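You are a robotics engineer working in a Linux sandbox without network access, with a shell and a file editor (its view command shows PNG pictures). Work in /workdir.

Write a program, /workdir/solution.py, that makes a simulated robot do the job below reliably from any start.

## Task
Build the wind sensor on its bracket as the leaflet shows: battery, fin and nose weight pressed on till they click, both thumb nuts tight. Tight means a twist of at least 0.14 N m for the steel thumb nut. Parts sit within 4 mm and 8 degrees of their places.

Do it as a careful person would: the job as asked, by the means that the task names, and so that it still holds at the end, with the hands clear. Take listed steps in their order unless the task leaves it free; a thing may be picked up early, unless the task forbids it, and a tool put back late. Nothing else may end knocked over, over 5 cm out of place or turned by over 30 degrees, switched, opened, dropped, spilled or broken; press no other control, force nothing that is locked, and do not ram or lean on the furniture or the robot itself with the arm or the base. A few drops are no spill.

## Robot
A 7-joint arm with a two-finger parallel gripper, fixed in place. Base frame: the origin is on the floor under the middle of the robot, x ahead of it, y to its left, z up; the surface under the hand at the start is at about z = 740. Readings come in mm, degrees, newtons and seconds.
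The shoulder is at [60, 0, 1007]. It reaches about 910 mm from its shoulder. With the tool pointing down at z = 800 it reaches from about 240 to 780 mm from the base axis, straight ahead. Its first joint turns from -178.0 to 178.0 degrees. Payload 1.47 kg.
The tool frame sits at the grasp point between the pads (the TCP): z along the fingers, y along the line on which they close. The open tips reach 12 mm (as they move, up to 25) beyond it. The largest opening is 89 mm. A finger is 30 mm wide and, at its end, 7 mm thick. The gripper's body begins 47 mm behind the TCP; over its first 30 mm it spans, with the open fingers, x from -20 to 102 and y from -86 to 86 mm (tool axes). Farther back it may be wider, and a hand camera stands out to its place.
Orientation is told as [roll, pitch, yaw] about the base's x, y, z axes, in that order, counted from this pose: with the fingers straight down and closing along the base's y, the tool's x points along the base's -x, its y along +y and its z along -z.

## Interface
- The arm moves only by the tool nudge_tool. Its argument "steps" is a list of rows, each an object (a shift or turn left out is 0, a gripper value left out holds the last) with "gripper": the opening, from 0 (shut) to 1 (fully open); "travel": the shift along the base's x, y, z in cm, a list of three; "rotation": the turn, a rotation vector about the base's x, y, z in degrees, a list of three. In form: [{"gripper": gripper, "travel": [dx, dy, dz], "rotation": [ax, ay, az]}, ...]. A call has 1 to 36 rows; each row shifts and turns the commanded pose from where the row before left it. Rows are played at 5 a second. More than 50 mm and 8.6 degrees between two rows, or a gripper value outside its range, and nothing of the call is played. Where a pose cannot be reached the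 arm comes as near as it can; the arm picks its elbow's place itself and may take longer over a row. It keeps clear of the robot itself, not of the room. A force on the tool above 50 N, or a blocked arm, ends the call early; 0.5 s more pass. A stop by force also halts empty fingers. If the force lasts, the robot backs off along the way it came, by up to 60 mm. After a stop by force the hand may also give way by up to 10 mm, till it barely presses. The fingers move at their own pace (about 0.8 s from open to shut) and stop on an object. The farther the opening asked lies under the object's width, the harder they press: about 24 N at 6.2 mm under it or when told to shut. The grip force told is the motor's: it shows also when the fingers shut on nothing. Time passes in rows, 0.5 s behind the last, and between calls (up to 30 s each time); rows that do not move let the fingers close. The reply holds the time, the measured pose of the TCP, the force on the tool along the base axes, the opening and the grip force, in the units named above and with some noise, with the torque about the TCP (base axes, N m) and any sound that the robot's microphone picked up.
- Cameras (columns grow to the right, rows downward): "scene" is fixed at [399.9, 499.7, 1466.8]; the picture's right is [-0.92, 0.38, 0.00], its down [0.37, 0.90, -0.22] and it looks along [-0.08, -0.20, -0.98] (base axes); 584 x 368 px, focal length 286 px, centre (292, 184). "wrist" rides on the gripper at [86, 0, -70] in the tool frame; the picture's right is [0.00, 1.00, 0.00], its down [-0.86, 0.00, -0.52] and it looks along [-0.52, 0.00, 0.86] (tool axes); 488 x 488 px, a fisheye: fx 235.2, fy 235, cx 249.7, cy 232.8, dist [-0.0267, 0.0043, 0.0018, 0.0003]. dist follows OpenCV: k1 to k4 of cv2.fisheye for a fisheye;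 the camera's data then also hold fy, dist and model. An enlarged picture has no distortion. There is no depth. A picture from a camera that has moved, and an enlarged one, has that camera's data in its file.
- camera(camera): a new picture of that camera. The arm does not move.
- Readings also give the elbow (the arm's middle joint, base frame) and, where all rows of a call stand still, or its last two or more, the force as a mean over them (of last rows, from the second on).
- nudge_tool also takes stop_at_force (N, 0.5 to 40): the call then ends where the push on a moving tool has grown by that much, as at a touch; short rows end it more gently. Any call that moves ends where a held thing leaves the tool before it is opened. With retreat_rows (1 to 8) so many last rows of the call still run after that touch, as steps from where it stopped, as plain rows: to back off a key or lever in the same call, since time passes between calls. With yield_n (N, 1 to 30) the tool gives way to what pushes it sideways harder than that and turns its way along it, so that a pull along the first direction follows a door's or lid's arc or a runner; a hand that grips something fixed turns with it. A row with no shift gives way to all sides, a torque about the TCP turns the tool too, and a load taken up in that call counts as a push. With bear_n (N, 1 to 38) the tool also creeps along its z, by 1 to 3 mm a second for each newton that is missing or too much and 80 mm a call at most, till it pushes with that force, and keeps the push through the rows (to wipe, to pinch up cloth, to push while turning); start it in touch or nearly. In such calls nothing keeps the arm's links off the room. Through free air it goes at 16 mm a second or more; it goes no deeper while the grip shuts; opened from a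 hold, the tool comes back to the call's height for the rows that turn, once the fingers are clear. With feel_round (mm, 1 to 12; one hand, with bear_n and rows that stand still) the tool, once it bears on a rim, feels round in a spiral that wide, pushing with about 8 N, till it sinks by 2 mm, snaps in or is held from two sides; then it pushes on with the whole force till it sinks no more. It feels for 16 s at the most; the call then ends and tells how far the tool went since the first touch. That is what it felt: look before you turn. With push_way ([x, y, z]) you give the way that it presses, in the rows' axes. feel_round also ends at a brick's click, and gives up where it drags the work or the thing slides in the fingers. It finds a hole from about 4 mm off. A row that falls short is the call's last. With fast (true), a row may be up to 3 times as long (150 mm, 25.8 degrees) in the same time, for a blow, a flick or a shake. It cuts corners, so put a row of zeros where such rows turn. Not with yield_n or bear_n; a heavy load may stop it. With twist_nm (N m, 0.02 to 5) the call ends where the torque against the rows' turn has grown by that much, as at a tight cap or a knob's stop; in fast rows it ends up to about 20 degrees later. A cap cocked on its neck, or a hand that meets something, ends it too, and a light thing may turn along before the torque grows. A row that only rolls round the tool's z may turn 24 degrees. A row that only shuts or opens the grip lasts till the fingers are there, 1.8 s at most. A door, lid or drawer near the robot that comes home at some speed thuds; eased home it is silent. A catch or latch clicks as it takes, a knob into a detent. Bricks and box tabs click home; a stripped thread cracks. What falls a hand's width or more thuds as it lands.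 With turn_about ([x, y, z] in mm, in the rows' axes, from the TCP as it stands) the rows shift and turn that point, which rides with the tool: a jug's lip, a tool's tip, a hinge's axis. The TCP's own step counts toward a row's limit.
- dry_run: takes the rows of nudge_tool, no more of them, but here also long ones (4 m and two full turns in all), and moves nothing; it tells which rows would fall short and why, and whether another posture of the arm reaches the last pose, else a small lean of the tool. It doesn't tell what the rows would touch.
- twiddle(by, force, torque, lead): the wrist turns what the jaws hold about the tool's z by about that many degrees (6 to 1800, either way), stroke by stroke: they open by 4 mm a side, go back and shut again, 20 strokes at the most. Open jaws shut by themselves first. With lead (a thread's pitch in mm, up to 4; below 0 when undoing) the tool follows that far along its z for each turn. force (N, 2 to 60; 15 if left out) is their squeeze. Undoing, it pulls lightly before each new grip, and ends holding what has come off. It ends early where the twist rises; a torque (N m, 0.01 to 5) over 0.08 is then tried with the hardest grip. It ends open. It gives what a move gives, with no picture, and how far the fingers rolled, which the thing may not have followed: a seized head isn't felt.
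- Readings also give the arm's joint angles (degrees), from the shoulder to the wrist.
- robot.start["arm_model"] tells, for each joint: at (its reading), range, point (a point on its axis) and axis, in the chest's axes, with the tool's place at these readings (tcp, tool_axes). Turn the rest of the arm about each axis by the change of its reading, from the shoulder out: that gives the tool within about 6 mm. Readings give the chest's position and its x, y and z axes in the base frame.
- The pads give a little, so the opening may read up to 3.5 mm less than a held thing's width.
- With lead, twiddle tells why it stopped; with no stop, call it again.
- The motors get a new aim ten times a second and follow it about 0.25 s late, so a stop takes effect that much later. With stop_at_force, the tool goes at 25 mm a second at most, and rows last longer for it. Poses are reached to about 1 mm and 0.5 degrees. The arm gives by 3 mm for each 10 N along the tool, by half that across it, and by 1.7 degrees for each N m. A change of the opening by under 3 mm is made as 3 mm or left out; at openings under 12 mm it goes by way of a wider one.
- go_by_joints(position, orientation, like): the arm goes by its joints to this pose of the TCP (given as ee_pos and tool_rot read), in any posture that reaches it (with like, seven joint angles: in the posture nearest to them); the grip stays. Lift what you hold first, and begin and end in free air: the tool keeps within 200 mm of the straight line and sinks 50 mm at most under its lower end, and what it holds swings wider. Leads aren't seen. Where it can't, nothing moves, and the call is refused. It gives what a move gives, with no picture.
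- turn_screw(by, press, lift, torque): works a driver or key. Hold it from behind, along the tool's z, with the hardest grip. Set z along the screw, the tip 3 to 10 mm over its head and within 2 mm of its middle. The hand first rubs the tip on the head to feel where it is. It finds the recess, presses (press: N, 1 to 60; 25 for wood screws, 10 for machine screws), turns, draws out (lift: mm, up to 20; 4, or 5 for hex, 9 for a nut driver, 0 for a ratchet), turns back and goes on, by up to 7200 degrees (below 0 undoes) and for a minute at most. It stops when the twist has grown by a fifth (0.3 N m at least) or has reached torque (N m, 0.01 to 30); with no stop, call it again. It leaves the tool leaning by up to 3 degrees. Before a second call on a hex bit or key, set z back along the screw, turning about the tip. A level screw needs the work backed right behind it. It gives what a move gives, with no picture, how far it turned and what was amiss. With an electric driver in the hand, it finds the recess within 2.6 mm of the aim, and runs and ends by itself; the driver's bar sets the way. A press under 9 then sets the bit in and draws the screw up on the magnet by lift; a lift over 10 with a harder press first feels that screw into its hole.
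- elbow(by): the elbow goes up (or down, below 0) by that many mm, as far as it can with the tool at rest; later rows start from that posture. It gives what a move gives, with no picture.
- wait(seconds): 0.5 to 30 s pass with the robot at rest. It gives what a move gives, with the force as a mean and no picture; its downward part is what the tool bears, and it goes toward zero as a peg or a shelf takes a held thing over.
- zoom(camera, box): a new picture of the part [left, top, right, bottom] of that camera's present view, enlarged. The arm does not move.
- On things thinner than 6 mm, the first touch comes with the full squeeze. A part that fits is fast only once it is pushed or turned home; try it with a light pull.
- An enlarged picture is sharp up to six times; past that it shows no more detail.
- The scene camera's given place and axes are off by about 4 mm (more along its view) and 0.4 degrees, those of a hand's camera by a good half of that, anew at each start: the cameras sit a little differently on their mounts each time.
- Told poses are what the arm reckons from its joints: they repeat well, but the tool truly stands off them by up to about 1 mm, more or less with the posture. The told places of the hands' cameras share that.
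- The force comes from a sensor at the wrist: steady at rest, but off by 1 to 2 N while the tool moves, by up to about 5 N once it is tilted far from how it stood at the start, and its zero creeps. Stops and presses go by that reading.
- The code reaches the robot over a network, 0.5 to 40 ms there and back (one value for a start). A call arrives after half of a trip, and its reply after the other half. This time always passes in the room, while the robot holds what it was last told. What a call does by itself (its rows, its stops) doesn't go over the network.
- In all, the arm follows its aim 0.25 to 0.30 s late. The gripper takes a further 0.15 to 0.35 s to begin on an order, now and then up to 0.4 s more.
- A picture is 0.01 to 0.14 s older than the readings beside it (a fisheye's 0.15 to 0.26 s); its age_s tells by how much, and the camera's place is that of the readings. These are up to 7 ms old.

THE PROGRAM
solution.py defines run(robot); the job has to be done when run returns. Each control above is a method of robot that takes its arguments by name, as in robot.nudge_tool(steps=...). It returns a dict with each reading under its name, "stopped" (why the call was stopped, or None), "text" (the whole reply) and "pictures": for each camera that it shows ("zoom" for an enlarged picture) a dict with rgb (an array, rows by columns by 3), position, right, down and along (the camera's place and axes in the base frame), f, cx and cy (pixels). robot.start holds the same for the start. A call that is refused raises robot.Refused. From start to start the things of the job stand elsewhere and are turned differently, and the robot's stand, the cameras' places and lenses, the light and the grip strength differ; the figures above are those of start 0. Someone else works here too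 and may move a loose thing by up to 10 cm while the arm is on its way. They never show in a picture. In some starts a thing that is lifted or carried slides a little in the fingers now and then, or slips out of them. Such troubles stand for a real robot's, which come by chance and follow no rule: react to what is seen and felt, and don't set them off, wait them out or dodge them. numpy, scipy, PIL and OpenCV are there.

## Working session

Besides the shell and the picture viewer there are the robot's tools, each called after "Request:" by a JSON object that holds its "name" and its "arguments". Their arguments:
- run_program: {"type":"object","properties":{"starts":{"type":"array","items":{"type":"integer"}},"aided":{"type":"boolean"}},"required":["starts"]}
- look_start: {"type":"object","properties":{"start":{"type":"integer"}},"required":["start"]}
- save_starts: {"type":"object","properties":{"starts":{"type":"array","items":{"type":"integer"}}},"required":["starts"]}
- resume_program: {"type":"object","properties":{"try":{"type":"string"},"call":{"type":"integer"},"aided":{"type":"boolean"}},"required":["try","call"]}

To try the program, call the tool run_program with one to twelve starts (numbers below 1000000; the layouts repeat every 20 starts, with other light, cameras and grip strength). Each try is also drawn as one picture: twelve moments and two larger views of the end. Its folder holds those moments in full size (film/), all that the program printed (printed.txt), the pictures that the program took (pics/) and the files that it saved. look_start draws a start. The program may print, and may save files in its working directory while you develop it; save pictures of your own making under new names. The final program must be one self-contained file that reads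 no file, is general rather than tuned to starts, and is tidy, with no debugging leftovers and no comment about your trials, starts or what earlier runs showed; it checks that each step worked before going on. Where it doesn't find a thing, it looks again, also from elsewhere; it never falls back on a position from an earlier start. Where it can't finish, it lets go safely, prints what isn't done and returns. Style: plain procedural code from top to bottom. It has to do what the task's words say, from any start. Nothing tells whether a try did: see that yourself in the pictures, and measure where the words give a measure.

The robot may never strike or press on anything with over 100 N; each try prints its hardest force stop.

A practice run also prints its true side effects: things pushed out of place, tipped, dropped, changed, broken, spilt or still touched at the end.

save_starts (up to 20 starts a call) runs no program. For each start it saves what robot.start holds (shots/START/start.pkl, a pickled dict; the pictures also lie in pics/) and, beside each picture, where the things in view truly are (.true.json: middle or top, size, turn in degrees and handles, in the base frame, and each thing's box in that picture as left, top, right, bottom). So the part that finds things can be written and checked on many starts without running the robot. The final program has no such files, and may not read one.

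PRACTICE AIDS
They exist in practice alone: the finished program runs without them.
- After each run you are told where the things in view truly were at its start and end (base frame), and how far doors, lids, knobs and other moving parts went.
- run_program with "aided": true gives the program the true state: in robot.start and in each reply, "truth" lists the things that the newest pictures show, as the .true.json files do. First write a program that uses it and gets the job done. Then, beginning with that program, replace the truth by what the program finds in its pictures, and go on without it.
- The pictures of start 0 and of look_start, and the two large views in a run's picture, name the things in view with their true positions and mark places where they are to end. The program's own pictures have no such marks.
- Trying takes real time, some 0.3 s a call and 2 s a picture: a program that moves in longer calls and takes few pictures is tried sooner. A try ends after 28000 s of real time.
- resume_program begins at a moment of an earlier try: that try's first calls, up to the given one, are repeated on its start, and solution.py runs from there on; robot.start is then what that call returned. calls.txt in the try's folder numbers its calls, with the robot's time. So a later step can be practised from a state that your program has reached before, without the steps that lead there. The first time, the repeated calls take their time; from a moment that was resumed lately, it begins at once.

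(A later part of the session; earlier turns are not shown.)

```bash
cd /workdir/dev; wc -l *.py; cat build.sh
```

```text
   183 a_geom.py
   129 b_models.py
    58 base.py
   186 c_fit.py
   327 d_arm.py
    50 dbg.py
   101 dv.py
   184 e_hand.py
    10 ed.py
   207 f_find.py
    40 fake.py
   190 g_plan.py
    21 gr.py
   522 h_job.py
    25 lay.py
     9 mont.py
    36 off.py
    34 pf.py
    33 rf.py
    16 sv.py
    21 sw.py
    20 t1.py
     8 t2.py
     7 t3.py
     6 t4.py
    15 top.py
    21 tri.py
    14 vw.py
    38 x1.py
     7 x2.py
  2518 total
#!/bin/bash
cd /workdir/dev
for f in $(ls [a-m]_*.py) dbg.py "$@"; do grep -v '^from [a-m]_[a-z]* import \*' $f; echo; echo; done > ../solution.py
python3 -m py_compile ../solution.py
```

```bash
cd /workdir/dev; cat a_geom.py b_models.py
```

```text
"""Builds the wind sensor on its bracket, step by step as the leaflet shows.

Lengths are in mm and angles in degrees. A pose is a 4 x 4 matrix in the base frame.
Things are found by fitting edge models to the hand camera's pictures; every part is
measured again in the hand before it is fitted, and checked once it is in place.
"""
import collections
import functools
import itertools
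from types import SimpleNamespace

import cv2
import numpy as np
from scipy import ndimage
from scipy.spatial.distance import cdist
from scipy.spatial.transform import Rotation

TABLE = 740.0
UP = np.array([0.0, 0.0, 1.0])


# ---------------------------------------------------------------- poses

def shift(x=0.0, y=0.0, z=0.0):
    T = np.eye(4)
    T[:3, 3] = x, y, z
    return T


def turn(x=0.0, y=0.0, z=0.0):
    """The pose that turns by this rotation vector."""
    T = np.eye(4)
    T[:3, :3] = Rotation.from_rotvec([x, y, z], degrees=True).as_matrix()
    return T


def nudged(T, v):
    """T shifted by v[:3] and turned by v[3:], both in its own axes."""
    return T @ shift(*v[:3]) @ turn(*v[3:])


def inverse(T):
    return np.linalg.inv(T)


def apply(T, points):
    return np.asarray(points, float) @ T[:3, :3].T + T[:3, 3]


def rotvec(R):
    return Rotation.from_matrix(R[:3, :3]).as_rotvec(degrees=True)


def offset(A, B):
    """How B stands to A: shift and turn in A's axes."""
    D = inverse(A) @ B
    return np.r_[D[:3, 3], rotvec(D)]


def norm(v):
    return np.linalg.norm(v, axis=-1)


def unit(v):
    v = np.asarray(v, float)
    return v / (norm(v)[..., None] + 1e-12)


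def wrap(angle, period=360.0):
    return (angle + period / 2) % period - period / 2


def heading(v):
    return np.degrees(np.arctan2(v[1], v[0]))


def yaw_of(T):
    return heading(T[:3, 0])


def lean_of(T):
    return np.degrees(np.arccos(np.clip(T[2, 2], -1, 1)))


def upright(point, yaw=0.0):
    return shift(*point) @ turn(z=yaw)


# ---------------------------------------------------------------- solids and edges

def box(x0, x1, y0, y1, z0, z1):
    """A solid is a box, cut down to a cylinder or a ball where round_in marks axes."""
    return SimpleNamespace(lo=np.array([x0, y0, z0], float), hi=np.array([x1, y1, z1], float),
                           centre=np.zeros(3), round_in=np.zeros(3), radius=0.0)


def cylinder(radius, z0, z1, x=0.0):
    solid = box(x - radius, x + radius, -radius, radius, z0, z1)
    solid.centre, solid.round_in, solid.radius = np.array([x, 0.0, 0.0]), np.array([1.0, 1, 0]), radius
    return solid


def depth_in(solids, points):
    """How deep the points lie inside the solids (negative: their distance from them)."""
    best = np.full(points.shape[:-1], -np.inf)
    for s in solids:
        out = np.maximum(s.lo - points, points - s.hi)
        if s.radius:
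            radial = norm((points - s.centre) * s.round_in) - s.radius
            out[..., 0] = radial
            if not s.round_in[2]:
                out[..., 1] = radial.clip(max=0)
        best = np.maximum(best, -norm(out.clip(min=0)) - out.max(-1).clip(max=0))
    return best


def hidden_by(solids, points, eye, slack=0.35):
    """Which points the solids hide from the eye."""
    ray = eye - points
    length = norm(ray)
    ray = unit(ray) + 1e-9
    hidden = np.zeros(len(points), bool)
    for s in solids:
        a, b = (s.lo + slack - points) / ray, (s.hi - slack - points) / ray
        near, far = np.minimum(a, b).max(1), np.maximum(a, b).min(1)
        if s.radius:
            p, d = (points - s.centre) * s.round_in, ray * s.round_in
            dd, pd = (d * d).sum(1), (p * d).sum(1)
            root = np.sqrt((pd ** 2 - dd * ((p * p).sum(1) - (s.radius - slack) ** 2)).clip(min=0))
            near, far = np.maximum(near, (-pd - root) / dd), np.minimum(far, (-pd + root) / dd)
        hidden |= (far > near.clip(min=0) + 1e-6) & (near < length)
    return hidden


def line(a, b, step=1.5):
    """An edge is rows of a point and its tangent."""
    a, b = np.array(a, float), np.array(b, float)
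    n = max(2, int(norm(b - a) / step))
    along = (np.arange(n)[:, None] + 0.5) / n
    return np.c_[a + (b - a) * along, np.tile(unit(b - a), (n, 1))]


def outline(corners, trim=0.0, step=1.5):
    corners = np.array(corners, float)
    pairs = zip(corners, np.roll(corners, -1, 0))
    return np.vstack([line(a + unit(b - a) * trim, b - unit(b - a) * trim, step) for a, b in pairs])


def rectangle(x0, x1, y0, y1, z, trim=0.5, step=1.5):
    return outline([(x0, y0, z), (x1, y0, z), (x1, y1, z), (x0, y1, z)], trim, step)


def uprights(x0, x1, y0, y1, z0, z1, step=1.5):
    return np.vstack([line((x, y, z0), (x, y, z1), step) for x in (x0, x1) for y in (y0, y1)])


def box_edges(x0, x1, y0, y1, z0, z1, trim=1.0, step=1.5):
    return np.vstack([rectangle(x0, x1, y0, y1, z0, trim, step), rectangle(x0, x1, y0, y1, z1, trim, step),
                      uprights(x0, x1, y0, y1, z0 + trim, z1 - trim, step)])


def circle(radius, z, x=0.0, y=0.0):
    a = np.linspace(0, 2 * np.pi, int(12 + 3.2 * radius), endpoint=False)
    return np.c_[x + radius * np.cos(a), y + radius * np.sin(a), z + 0 * a, -np.sin(a), np.cos(a), 0 * a]


def moved_edge(T, edge):
    return np.c_[apply(T, edge[:, :3]), edge[:, 3:] @ T[:3, :3].T]


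def silhouette(solid, eye):
    """The edge along which a round solid turns away from the eye."""
    to_eye = (eye - solid.centre) * solid.round_in
    ratio = min(solid.radius / (norm(to_eye) + 1e-9), 1.0)
    facing, spread = unit(to_eye), np.sqrt(1 - ratio ** 2)
    if solid.round_in[2]:
        u = unit(np.cross(facing, [1.0, 0.01, 0.02]))
        ring = np.eye(4)
        ring[:3] = np.c_[u, np.cross(facing, u), facing, solid.centre + facing * solid.radius * ratio]
        edge = moved_edge(ring, circle(solid.radius * spread, 0))
        return edge[((edge[:, :3] > solid.lo) & (edge[:, :3] < solid.hi - [0, 1, 0])).all(1)]
    feet = [solid.centre + solid.radius * (facing * ratio + side * spread * np.cross(UP, facing)) for side in (-1, 1)]
    return np.vstack([line(f + UP * (solid.lo[2] + 1), f + UP * (solid.hi[2] - 1.5)) for f in feet])
from a_geom import *
# ---------------------------------------------------------------- the things

def skin(solids, step):
    """Points all over the surfaces of the solids."""
    points = []
    for s in solids:
        axes = [np.linspace(a, b, int(np.ceil((b - a) / step)) + 1) for a, b in zip(s.lo, s.hi)]
        grid = np.stack(np.meshgrid(*axes), -1).reshape(-1, 3)
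        grid = grid[((grid == s.lo) | (grid == s.hi)).any(1)]
        if s.radius:
            out = (grid - s.centre) * s.round_in
            grid = grid - out * (1 - s.radius / (norm(out) + 1e-9)).clip(min=0)[:, None]
        points.append(grid)
    return np.vstack(points)


def thing(solids, edges, rounds=(), step=3.5, symmetry=360):
    """A model: its solids, its sharp edges, and the round solids whose silhouettes show."""
    return SimpleNamespace(solids=list(solids), edges=list(edges), rounds=list(rounds),
                           skin=skin(solids, step), symmetry=symmetry, rests=[np.eye(4)], riders=[])


def lowest(model, T):
    return apply(T, model.skin)[:, 2].min()


def may_lie(model, *turns):
    """Adds the ways in which a part can come to lie when it falls, the least turned first."""
    model.rests += [shift(z=-lowest(model, T)) @ T for T in turns]


def frame_of(x, y, hole_x, hole_y, z0, z1, at=0.0):
    """Four walls round a rectangular hole."""
    return [box(at - x, at + x, -y, -hole_y, z0, z1), box(at - x, at + x, hole_y, y, z0, z1),
            box(at - x, at - hole_x, -y, y, z0, z1), box(at + hole_x, at + x, -y, y, z0, z1)]


POSTS = [cylinder(19.95, 26, 55, -120), cylinder(19.95, 26, 89, 120),
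         cylinder(2.87, 56, 105.5, -120), cylinder(2.87, 90, 139.5, 120)]
BRACKET = thing(
    [box(-48, 48, -35, 35, 0, 6), cylinder(14, 6, 26), box(-102, 102, -10, 10, 26, 42), box(-23, 23, -16, 16, 26, 42)]
    + frame_of(23.3, 16.3, 19.4, 12.4, 42, 55) + POSTS,
    [rectangle(-11.1, -6.9, -4.1, 4.1, 42.05, step=0.7), rectangle(6.9, 11.1, -4.1, 4.1, 42.05, step=0.7),
     circle(2, 105.8, -120), circle(2, 139.8, 120), circle(12.54, 55.9, -120), circle(12.54, 89.9, 120),
     circle(19.97, 54.3, -120), circle(19.97, 88.3, 120), rectangle(-19.5, 19.5, -12.5, 12.5, 56),
     rectangle(-23.3, 23.3, -16.3, 16.3, 54.5, 4), rectangle(-47.7, 47.7, -34.7, 34.7, 5.7, 9, 3),
     circle(20, 26, -120), circle(20, 26, 120)], POSTS)


def round_thing(steps, circles, symmetry=0):
    """A turned part: (radius, foot, top) of each step, and (radius, height) of each circular edge."""
    solids = [cylinder(*step) for step in steps]
    return thing(solids, [circle(*c) for c in circles], solids, symmetry=symmetry)


BATTERY = thing([box(-18, 18, -11, 11, 0, 32)], [box_edges(-17.8, 17.8, -10.8, 10.8, 0.2, 31.9, 1.5)], symmetry=180)
BEARING = round_thing([(11, 0, 21.2)], [(8.92, 22.05), (5.6, 22.05), (3.33, 21), (10.97, 21.3), (11, 0.45), (8.92, 0), (5.6, 0)])
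NUT = round_thing([(13.9, 4, 15), (8, 0, 4)], [(12.92, 16), (3.92, 16), (3.3, 15.3), (13.7, 4), (7.8, 0), (4.4, 0)])
NOSE = round_thing([(10, 0, 15.5), (7.5, 15.5, 21)], [(8, 20.1), (10, 0.2), (5.5, 0), (4.3, 1.2)])
del NOSE.rounds[1]

SOCKETS = [turn(z=angle) @ shift(18.4, 0, 14) for angle in (30, 150, 270)]
SOCKET_MOUTH = [rectangle(-6.23, 6.23, -6.23, 6.23, 0, step=1), rectangle(-5.2, 5.2, -5.2, 5.2, -1, step=1)]
HUB = round_thing([(27.95, 0, 13.2), (9, 14, 27.9)], [(27.94, 13.2), (27.94, 0), (8.98, 27.45), (3.8, 28), (9, 14), (4.2, 0)], 120)
HUB.edges += [moved_edge(socket, edge) for socket in SOCKETS for edge in SOCKET_MOUTH]

VANE_ROUNDS = [cylinder(10, 0, 27.8), cylinder(10, 0, 11.8, -52), cylinder(4, 12, 23.2, -52)]
VANE = thing(VANE_ROUNDS + [box(-43, 93, -5.8, 5.8, 0, 11.8), box(92.3, 127.8, -6.8, 6.8, 0, 15.3)],
             [circle(10, 27.8), circle(3.2, 27.8), circle(10, 11.8, -52), circle(2.8, 24.4, -52), circle(10.1, 0.2, -52),
              rectangle(97.7, 124.3, -2.25, 2.25, 15.05, step=1), rectangle(92, 128, -7, 7, 15.6, 2), rectangle(92, 128, -7, 7, 0.3, 2)]
             + [line((a, y, z), (b, y, z), 2.5) for y in (-5.95, 5.95) for z in (0.3, 11.8) for a, b in ((-43, -10), (10, 91))],
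             VANE_ROUNDS)
BOSS = [(x, y, z) for x in (-12, 12) for y in (-12, 12) for z in (0, 28)]

FIN_OUTLINE = [(-18, 0), (18, 0), (30, 27), (30, 72), (12, 72)]
FIN = thing([box(-12, 12, -2, 2, -12, 0)] + [box(-18 + (z + 6) / 2.4, min(30, 18 + (z + 6) / 2.25), -2, 2, z, z + 12) for z in range(0, 72, 12)],
            [outline([(x, y, z) for x, z in FIN_OUTLINE], 1) for y in (-2, 2)]
            + [line((x, -1.5, z), (x, 1.5, z), 0.25) for x, z in FIN_OUTLINE])
FIN.rests = [shift(z=17)]
FIN_STAND = thing([box(-40, 40, -25, 25, 0, 17)], [rectangle(-39.8, 39.8, -24.8, 24.8, z, 5, 2.5) for z in (0.3, 16.8)], symmetry=180)

BOWL = box(31.65, 71.65, -2.84, 17.16, -13.15, 26.85)
BOWL.centre, BOWL.round_in, BOWL.radius = np.array([51.65, -2.84, 6.85]), np.ones(3), 19.82
RIM = shift(*BOWL.centre) @ turn(x=90)
CUP = thing([box(-5.9, 5.9, -5.9, 5.9, 0, 13.2), box(-5, 5, -5, 5, -10.8, 0), box(6, 33, -2.5, 2.5, 4, 9.8), BOWL],
            [box_edges(-5.76, 5.76, -5.83, 5.83, 0.1, 13.12, step=1), uprights(-5, 5, -5, 5, -8.5, -0.5, 1),
             rectangle(-3.8, 3.8, -3.8, 3.8, -10.87, step=1), rectangle(-5, 5, -5, 5, -9.7, step=1),
             moved_edge(RIM, circle(20, 0)), moved_edge(RIM, circle(18.33, 0))]
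            + [line((7, y, z), (31, y, z)) for y in (-2.5, 2.5) for z in (4, 9.8)], [BOWL])
CUP.rests = [shift(z=8) @ turn(y=-10.5) @ turn(x=-90) @ shift(-33, -5.5, -7)]
CUP_STAND = thing([box(-95, 95, -38, 38, 0, 5), box(-95, 95, -38, -8, 0, 20), box(-95, 95, -1, 5, 0, 24.5)],
                  [rectangle(-95, 95, -38, 38, 4.7, 5, 4), rectangle(-95, 95, -38, -8, 20, 5, 4), rectangle(-95, 95, -1, 5, 24.5, 1, 4)]
                  + [rectangle(x - 5.3, x + 5.3, -28.3, -17.7, 20) for x in (-64.7, -4.7, 55.3)], step=5)

SIDE, OTHER_SIDE, HEAD = turn(x=90), turn(x=-90), turn(x=180)
may_lie(BATTERY, SIDE, turn(y=90), HEAD)
may_lie(BEARING, SIDE)
may_lie(NUT, SIDE, HEAD)
may_lie(NOSE, SIDE, turn(x=167))
may_lie(HUB, SIDE, turn(x=143), HEAD)
may_lie(VANE, turn(y=1.3) @ SIDE, turn(y=1.3) @ OTHER_SIDE)
may_lie(FIN, SIDE, OTHER_SIDE)
may_lie(CUP, turn(y=2.3) @ SIDE)

AXLES = {"hub": (-120, 0, 68), "vane": (120, 0, 102)}
ROTOR = thing([cylinder(91, 0, 41)], [], step=6)
SENSOR = thing([cylinder(91, 0, 1, -120), box(-120, 250, -20, 20, 0, 1)], [], step=15)

BOARD = shift(0, -96.5, 4.2) @ turn(x=60.2)
LEAFLET = thing([box(-210, 210, -96, 96, 0, 10)] + [box(-210, 210, -99 + 14.6 * k, 96, 0, 25.5 * (k + 1)) for k in range(10)],
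                [moved_edge(BOARD, rectangle(-210.4, 210.4, 0, 293.6, 0, step=6))], step=20)


def tip_of(opening):
    """How far the fingertips reach beyond the TCP: they swing on links."""
    return np.sqrt(55.0 ** 2 - (opening / 2 - 9) ** 2) - 29.6


@functools.cache
def hand_solids(opening):
    tip, half = tip_of(opening), opening / 2
    solids = [box(-27, 27, -52, 52, -100, -47), box(-37, 37, -52, 52, -190, -100), box(70, 108, -17, 17, -100, -64),
              box(30, 80, -7, 7, -125, -85), box(-56, -30, -19, 19, -122, -81)]
    for x, y0, y1, z0, z1 in ((15, half, half + 6.5, tip - 40, tip), (8.5, half + 6, half + 13.5, tip - 42, tip - 9),
                              (15, half + 2, half + 19, tip - 53, tip - 39), (15, half / 2, half + 30, -60, tip - 52),
                              (8, half, 53 + 0.39 * opening, -90, -34 - 0.2 * opening)):
        solids += [box(-x, x, y0, y1, z0, z1), box(-x, x, -y1, -y0, z0, z1)]
    return solids
```

```bash
cd /workdir/dev; cat c_fit.py; cat dbg.py
```

```text
from b_models import *
# ---------------------------------------------------------------- fitting models to pictures

def project(view, points):
    """Pixel places of points of the base frame."""
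    p = (np.asarray(points, float) - view.pose[:3, 3]) @ view.pose[:3, :3]
    if view.fisheye is None:
        return view.middle + view.f * p[..., :2] / p[..., 2:].clip(min=1.0)
    r = norm(p[..., :2]) + 1e-9
    a = np.arctan2(r, p[..., 2])
    bent = a * (1 + sum(k * a ** (2 * i + 2) for i, k in enumerate(view.fisheye)))
    return view.middle + view.f * p[..., :2] * (bent / r)[..., None]


def inside(view, pixels, margin=2.0):
    rows, columns = view.rgb.shape[:2]
    return ((pixels > margin) & (pixels < np.array([columns, rows]) - 1 - margin)).all(-1)


def sample(image, pixels):
    flat = pixels.reshape(-1, 2).astype(np.float32)
    padded = np.zeros((-(-len(flat) // 512) * 512 + 512, 2), np.float32)
    padded[:len(flat)] = flat
    values = cv2.remap(image, padded.reshape(-1, 512, 2), None, cv2.INTER_LINEAR, borderMode=cv2.BORDER_REPLICATE)
    return values.reshape(len(padded), -1)[:len(flat)].reshape(*pixels.shape[:-1], -1)


def make_view(picture):
    """A picture with its camera; blockers are the (solids, pose) of the hand as it stood."""
    told = np.eye(4)
    told[:3, :3] = Rotation.from_matrix(np.c_[picture["right"], picture["down"], picture["along"]]).as_matrix()
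    told[:3, 3] = picture["position"]
    rgb = np.asarray(picture["rgb"], np.float32)
    return SimpleNamespace(rgb=rgb, tone=np.sqrt(cv2.GaussianBlur(rgb, (0, 0), 0.8) + 6), told=told,
                           pose=told, f=picture["f"], middle=np.array([picture["cx"], picture["cy"]]) - 0.5,
                           fisheye=picture["dist"] if picture.get("model") == "fisheye" else None,
                           blockers=[])


def seen(view, points, others=()):
    """Which points of the base frame are in the picture and not behind the hand or the others."""
    eye = view.pose[:3, 3]
    ok = inside(view, project(view, points)) & ((points - eye) @ view.pose[:3, 2] > 10)
    for solids, T in list(others) + view.blockers:
        back = inverse(T)
        ok[ok] = ~hidden_by(solids, apply(back, points[ok]), apply(back, eye), slack=-0.3)
    return ok


def visible_edges(model, T, view, others=()):
    """The edges that show of a model at T and of its riders, which are pairs of a model and its place on this one."""
    eye = apply(inverse(T), view.pose[:3, 3])
    edges = np.vstack(model.edges + [silhouette(s, eye) for s in model.rounds])
    edges = edges[~hidden_by(model.solids, edges[:, :3], eye)]
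    edges = edges[norm(np.cross(edges[:, 3:], unit(eye - edges[:, :3]))) > 0.15]
    edges = edges[seen(view, apply(T, edges[:, :3]), [*others, *((m.solids, T @ place) for m, place in model.riders)])]
    return np.vstack([edges] + [moved_edge(place, visible_edges(m, T @ place, view, [*others, (model.solids, T)]))
                                for m, place in model.riders])


def edge_normals(view, T, edges):
    """Pixel places, unit normals and pixels per mm of model edges."""
    points = apply(T, edges[:, :3])
    pixels = project(view, points)
    tangent = unit(project(view, apply(T, edges[:, :3] + 0.2 * edges[:, 3:])) - pixels)
    away = points - view.pose[:3, 3]
    scale = view.f / (away @ view.pose[:3, 2] if view.fisheye is None else norm(away))
    return pixels, tangent @ [[0, 1], [-1, 0]], scale


def edge_matches(model, T, view, reach, others=()):
    """For each visible edge point, the three strongest steps of colour across it within reach."""
    edges = visible_edges(model, T, view, others)
    if len(edges) < 4:
        return None
    pixels, normal, scale = edge_normals(view, T, edges)
    half = int(max(3, reach * np.median(scale))) + 2
    across = np.arange(-half, half + 1.0)
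    spots = pixels[:, None] + across[:, None] * normal[:, None]
    side = (normal @ [[0, 1], [-1, 0]])[:, None] * np.clip(0.5 * np.median(scale), 0.7, 2.5)
    profile = sum(sample(view.tone, spots + k * side) for k in (-1, -0.5, 0, 0.5, 1)) / 5
    slope = norm(profile[:, 2:] - profile[:, :-2]) * inside(view, spots[:, 1:-1], 1)
    a, b, c = slope[:, :-2], slope[:, 1:-1], slope[:, 2:]
    peaks = np.where((b >= a) & (b > c), b, 0)
    place = across[2:-2] + (0.5 * (a - c) / (a - 2 * b + c - 1e-6)).clip(-0.5, 0.5)
    best = np.argsort(-peaks, 1)[:, :3]
    strength = np.take_along_axis(peaks, best, 1)
    return SimpleNamespace(view=view, points=edges[:, :3], normal=normal, scale=scale,
                           targets=(pixels * normal).sum(1)[:, None] + np.take_along_axis(place, best, 1),
                           strength=(strength - 0.12).clip(min=0) / (strength + 0.35))


def edge_errors(match, T, camera=None):
    """Distances in mm from the model's edge points to their candidate steps."""
    view = match.view if camera is None else SimpleNamespace(**{**vars(match.view), "pose": camera})
    across = (project(view, apply(T, match.points)) * match.normal).sum(1)
    return (match.targets - across[:, None]) / match.scale[:, None]


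def settle(errors, strength, spread, start, width):
    """Robust least squares: errors(v) gives candidates' errors, spread is each parameter's prior."""
    v, free = start.copy(), np.flatnonzero(spread > 0)
    base = errors(start)
    slopes = np.stack([(base - errors(start + 0.01 * np.eye(len(v))[i]))[:, 0] / 0.01 for i in free], 1)
    rows = np.arange(len(base))
    for narrow in (1.0, 1.0, 0.8, 0.6, 0.5, 0.5):
        error = base - (slopes @ (v - start)[free])[:, None]
        weight = strength / (1 + (error / (width * narrow)) ** 2) ** 2
        pick = weight.argmax(1)
        error, weight = error[rows, pick], weight[rows, pick] / (0.25 + 0.5 * width) ** 2
        normal = (slopes * weight[:, None]).T @ slopes + np.diag(spread[free] ** -2.0)
        v[free] += np.linalg.solve(normal, slopes.T @ (weight * error) - v[free] / spread[free] ** 2)
    return v


def fit(model, guess, views, spread, reach=3.0, others=(), about=np.eye(4), squeezed=None, axle=None):
    """The pose near the guess at which the model's edges lie on the pictures' edges.

    spread tells how far each shift and turn may be off, in the axes of the frame about, which rides
    on the model. A thing squeezed by a tool at some pose gives a little between its fingers; one on
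    an axle is expected upright at that point. Also tells the share of the visible edge points that
    found support, and their number.
    """
    expected = (guess if axle is None else upright(axle, yaw_of(guess))) @ about

    def placed(u):
        return nudged(expected, u[:6]) @ inverse(about)

    def drawn(u):
        if squeezed is None:
            return placed(u)
        return squeezed @ np.diag([1, 0.96 + u[6] / 100, 1, 1]) @ inverse(squeezed) @ placed(u)

    spread, v = np.r_[spread, squeezed is not None], np.r_[offset(expected, guess @ about), 0]
    for width in (reach, reach * 0.6, max(0.8, reach * 0.3), 0.7, 0.5):
        matches = [m for m in (edge_matches(model, drawn(v), view, 1.5 * width, others) for view in views) if m]
        if not matches:
            return SimpleNamespace(pose=guess, support=0.0, count=0)
        strength = np.vstack([m.strength for m in matches])
        errors = lambda u: np.vstack([edge_errors(m, drawn(u)) for m in matches])
        v = settle(errors, strength, spread, v, width)
    blur = np.concatenate([np.maximum(0.45, 0.8 / m.scale) for m in matches])[:, None]
    support = ((abs(errors(v)) < blur) * (strength / 0.3).clip(max=1)).max(1)
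    return SimpleNamespace(pose=placed(v), support=support.mean(), count=len(support))


def slide(model, T, view, reach, others, ways):
    """Tries all shifts of a pose along two ways, within reach; gives the best score of its edges and that pose."""
    edges = visible_edges(model, T, view, others)
    if len(edges) < 12:
        return 0.0, T
    edges = edges[::1 + len(edges) // 160]
    pixels, normal, scale = edge_normals(view, T, edges)
    slopes = np.stack([project(view, apply(T, edges[:, :3]) + way) - pixels for way in ways], -1)
    steps = np.arange(-reach, reach + 0.1, 1.25)
    shifts = np.array(list(itertools.product(steps, steps)))
    spots, across = pixels + (slopes @ shifts.T).transpose(2, 0, 1), normal * np.maximum(scale, 1.3)[:, None]
    step = norm(sample(view.tone, spots + across) - sample(view.tone, spots - across))
    score = (step / (step + 0.8)).mean(1)
    return score.max(), shift(*shifts[score.argmax()] @ ways) @ T


def search(model, guesses, views, spread, reach, others=(), ways=np.eye(3)[:2], **options):
    """Like fit, but from many rough guesses, each of which may be off by reach."""
    slid = sorted((slide(model, T, views[0], reach, others, ways) for T in guesses), key=lambda pair: -pair[0])
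    starts = []
    for _, T in slid:
        if len(starts) < 4 and all(norm(apply(T, model.skin) - apply(other, model.skin)).max() > 4 for other in starts):
            starts.append(T)
    return max((fit(model, T, views, spread, 2.5, others, **options) for T in starts), key=lambda found: found.support)


def calibrate(model, guess, views, others=()):
    """How the camera sits on its mount, and the pose of a fixed thing seen from several sides."""
    spread, v = np.array([3, 3, 3, 0.4, 0.4, 0.4, 5, 5, 0.02, 0, 0, 2]), np.zeros(12)
    for width in (4.0, 3.0, 2.0, 1.2, 0.8, 0.6, 0.5):
        for view in views:
            view.pose = nudged(view.told, v[:6])
        matches = [m for m in (edge_matches(model, nudged(guess, v[6:]), view, 1.5 * width, others)
                               for view in views) if m]
        errors = lambda u: np.vstack([edge_errors(m, nudged(guess, u[6:]), nudged(m.view.told, u[:6]))
                                      for m in matches])
        v = settle(errors, np.vstack([m.strength for m in matches]), spread, v, width)
    for view in views:
        view.pose = nudged(view.told, v[:6])
    return nudged(np.eye(4), v[:6]), nudged(guess, v[6:])
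import pickle, time, os
VIEWS=[]; CALLS=[0]
def keep_view(view,reply,cam='zoom'):
    p=dict(reply["pictures"][cam]); p['rgb']=cv2.imencode('.png',np.asarray(p['rgb'],np.uint8))[1]; VIEWS.append(dict(pic=p,tool=arm.pose.copy(),opening=arm.opening,joints=arm.joints.copy(),mount=arm.mount.copy(),held=arm.held,in_hand=arm.in_hand,truth=reply.get('truth'),world={k:v.pose.copy() for k,v in world.items()}))
    view.n=len(VIEWS)-1
    pickle.dump(VIEWS[-1],open('view%03d.pkl'%view.n,'wb')); VIEWS[-1]=None
np.set_printoptions(suppress=True,precision=2,linewidth=170)
class Logged:
    def __init__(s,r): s.r=r; s.start=r.start; s.Refused=r.Refused; s.f=open('log.txt','w'); s.t0=time.time()
    def __getattr__(s,k):
        def call(**a):
            try: rep=getattr(s.r,k)(**a); CALLS[0]+=1
            except s.Refused as e: print('# REFUSED',k,e,{x:np.round(y,1).tolist() for x,y in a.items() if x!="steps"},file=s.f,flush=True); raise
            short={x:((len(y),np.round(np.sum([r.get('travel',[0,0,0]) for r in y],0)*10,2).tolist(),np.round(np.sum([r.get('rotation',[0,0,0]) for r in y],0),2).tolist()) if x=='steps' else np.round(y,2).tolist() if not isinstance(y,str) else y) for x,y in a.items()}
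            extra={x:y for x,y in rep.items() if x not in ('pictures','truth','text','time_s','ee_pos','tool_rot','wrist_force','moment','width','grasp_force','joint angles','elbow','chest position','chest axes') and y is not None and x[:6] not in('joints','stoppe') and 'times' not in x}; extra.update({'stopped':rep['stopped'][:70]} if rep.get('stopped') else {})
            words=[l for l in rep['text'].split('\n') if l.split(':')[0] not in rep and k!='zoom']
            print(CALLS[0],k,short,'t',rep.get('time_s'),'real %d'%(time.time()-s.t0),*([len(VIEWS)] if k=='zoom' else [rep.get(x) for x in ('ee_pos','tool_rot','wrist_force','moment','width','grasp_force','joint angles')]),extra,' | '.join(words),file=s.f,flush=True)
            return rep
        return call
def say(*a):
    print('#',*a,file=arm.robot.f,flush=True)
def checkpoint(tag):
    a={k:v for k,v in vars(arm).items() if k not in('robot','reply')}
    w={n:{k:v for k,v in vars(i).items() if k!='model'} for n,i in world.items()}
    pickle.dump((a,w,CALLS[0],(table_top,lost),[{k:v for k,v in vars(x).items()} for x in STEPS]),open(f'state_{tag}.pkl','wb')); say('checkpoint',tag,CALLS[0])
def restore(robot,run,tag):
    import glob
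    a,w,CALLS[0],top,steps=pickle.load(open(glob.glob(f'/workdir/runs/{run}*/state_{tag}.pkl')[0],'rb'))
    vars(arm).update(a); world.clear(); table_top[:]=top[0]; lost.update(top[1])
    for n,i in w.items(): world[n]=SimpleNamespace(model=LEAFLET if n=='leaflet' else KINDS[kind_of(n)][0],**i)
    for x,y in zip(STEPS,steps): vars(x).update({k:v for k,v in y.items() if k not in('kind','base','seat','entry','rests_at','focus')})
    if robot: arm.robot=Logged(robot); note(robot.start); arm.aim=a['aim']
def from_truth(t):
    c,y=np.array(t['centre']),t['yaw']; foot=[c[0],c[1],t['foot_top_z'][0]]; n=t['name']
    if n=='wind cup': return 'cup',CUP,upright(c,y)@turn(y=-10.5)@turn(x=-90)@shift(-33,-5.5,-7)
    if n=='vane arm': return 'vane',VANE,upright(foot,y)@shift(-36)
    if n=='tail fin': return 'fin',FIN,upright(foot,y)@shift(-6,0,12)
    k,m={'bearing':('bearing',BEARING),'rotor hub':('hub',HUB),'nose weight':('nose',NOSE),'sensor battery':('battery',BATTERY),'steel thumb nut':('nut',NUT),'cup stand':('cup stand',CUP_STAND),'fin stand':('fin stand',FIN_STAND),'leaflet':('leaflet',LEAFLET)}[n]
    return k,m,upright(foot,y)
def seed0(robot):
    learn_arm(robot); arm.robot=Logged(robot); arm.mount=nudged(np.eye(4),[1.71,-0.52,1.24,0.07,-0.05,-0.31])
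    world['bracket']=SimpleNamespace(model=BRACKET,pose=upright((530.5,347.7,740),-44.8)); world['leaflet']=SimpleNamespace(model=LEAFLET,pose=upright((709,602,740),-40))
    world['fin stand']=SimpleNamespace(model=FIN_STAND,pose=upright((772,163,740),-53))
    for t in robot.start['truth']:
        k,m,T=from_truth(t)
        if k in('cup','bearing','nut'): k+=' %d'%(1+sum(n[:-2]==k for n in world))
        world[k]=SimpleNamespace(model=m,pose=T)
def told(name):
    t=[t for t in arm.robot.camera(camera='scene')['truth'] if name in t['name']]
    for x in t: say('truth',x['name'],apply(inverse(world['bracket'].pose),x['centre']),'yaw',wrap(x['yaw']-yaw_of(world['bracket'].pose)),'tilt',x['tilt'],x['foot_top_z'])
```

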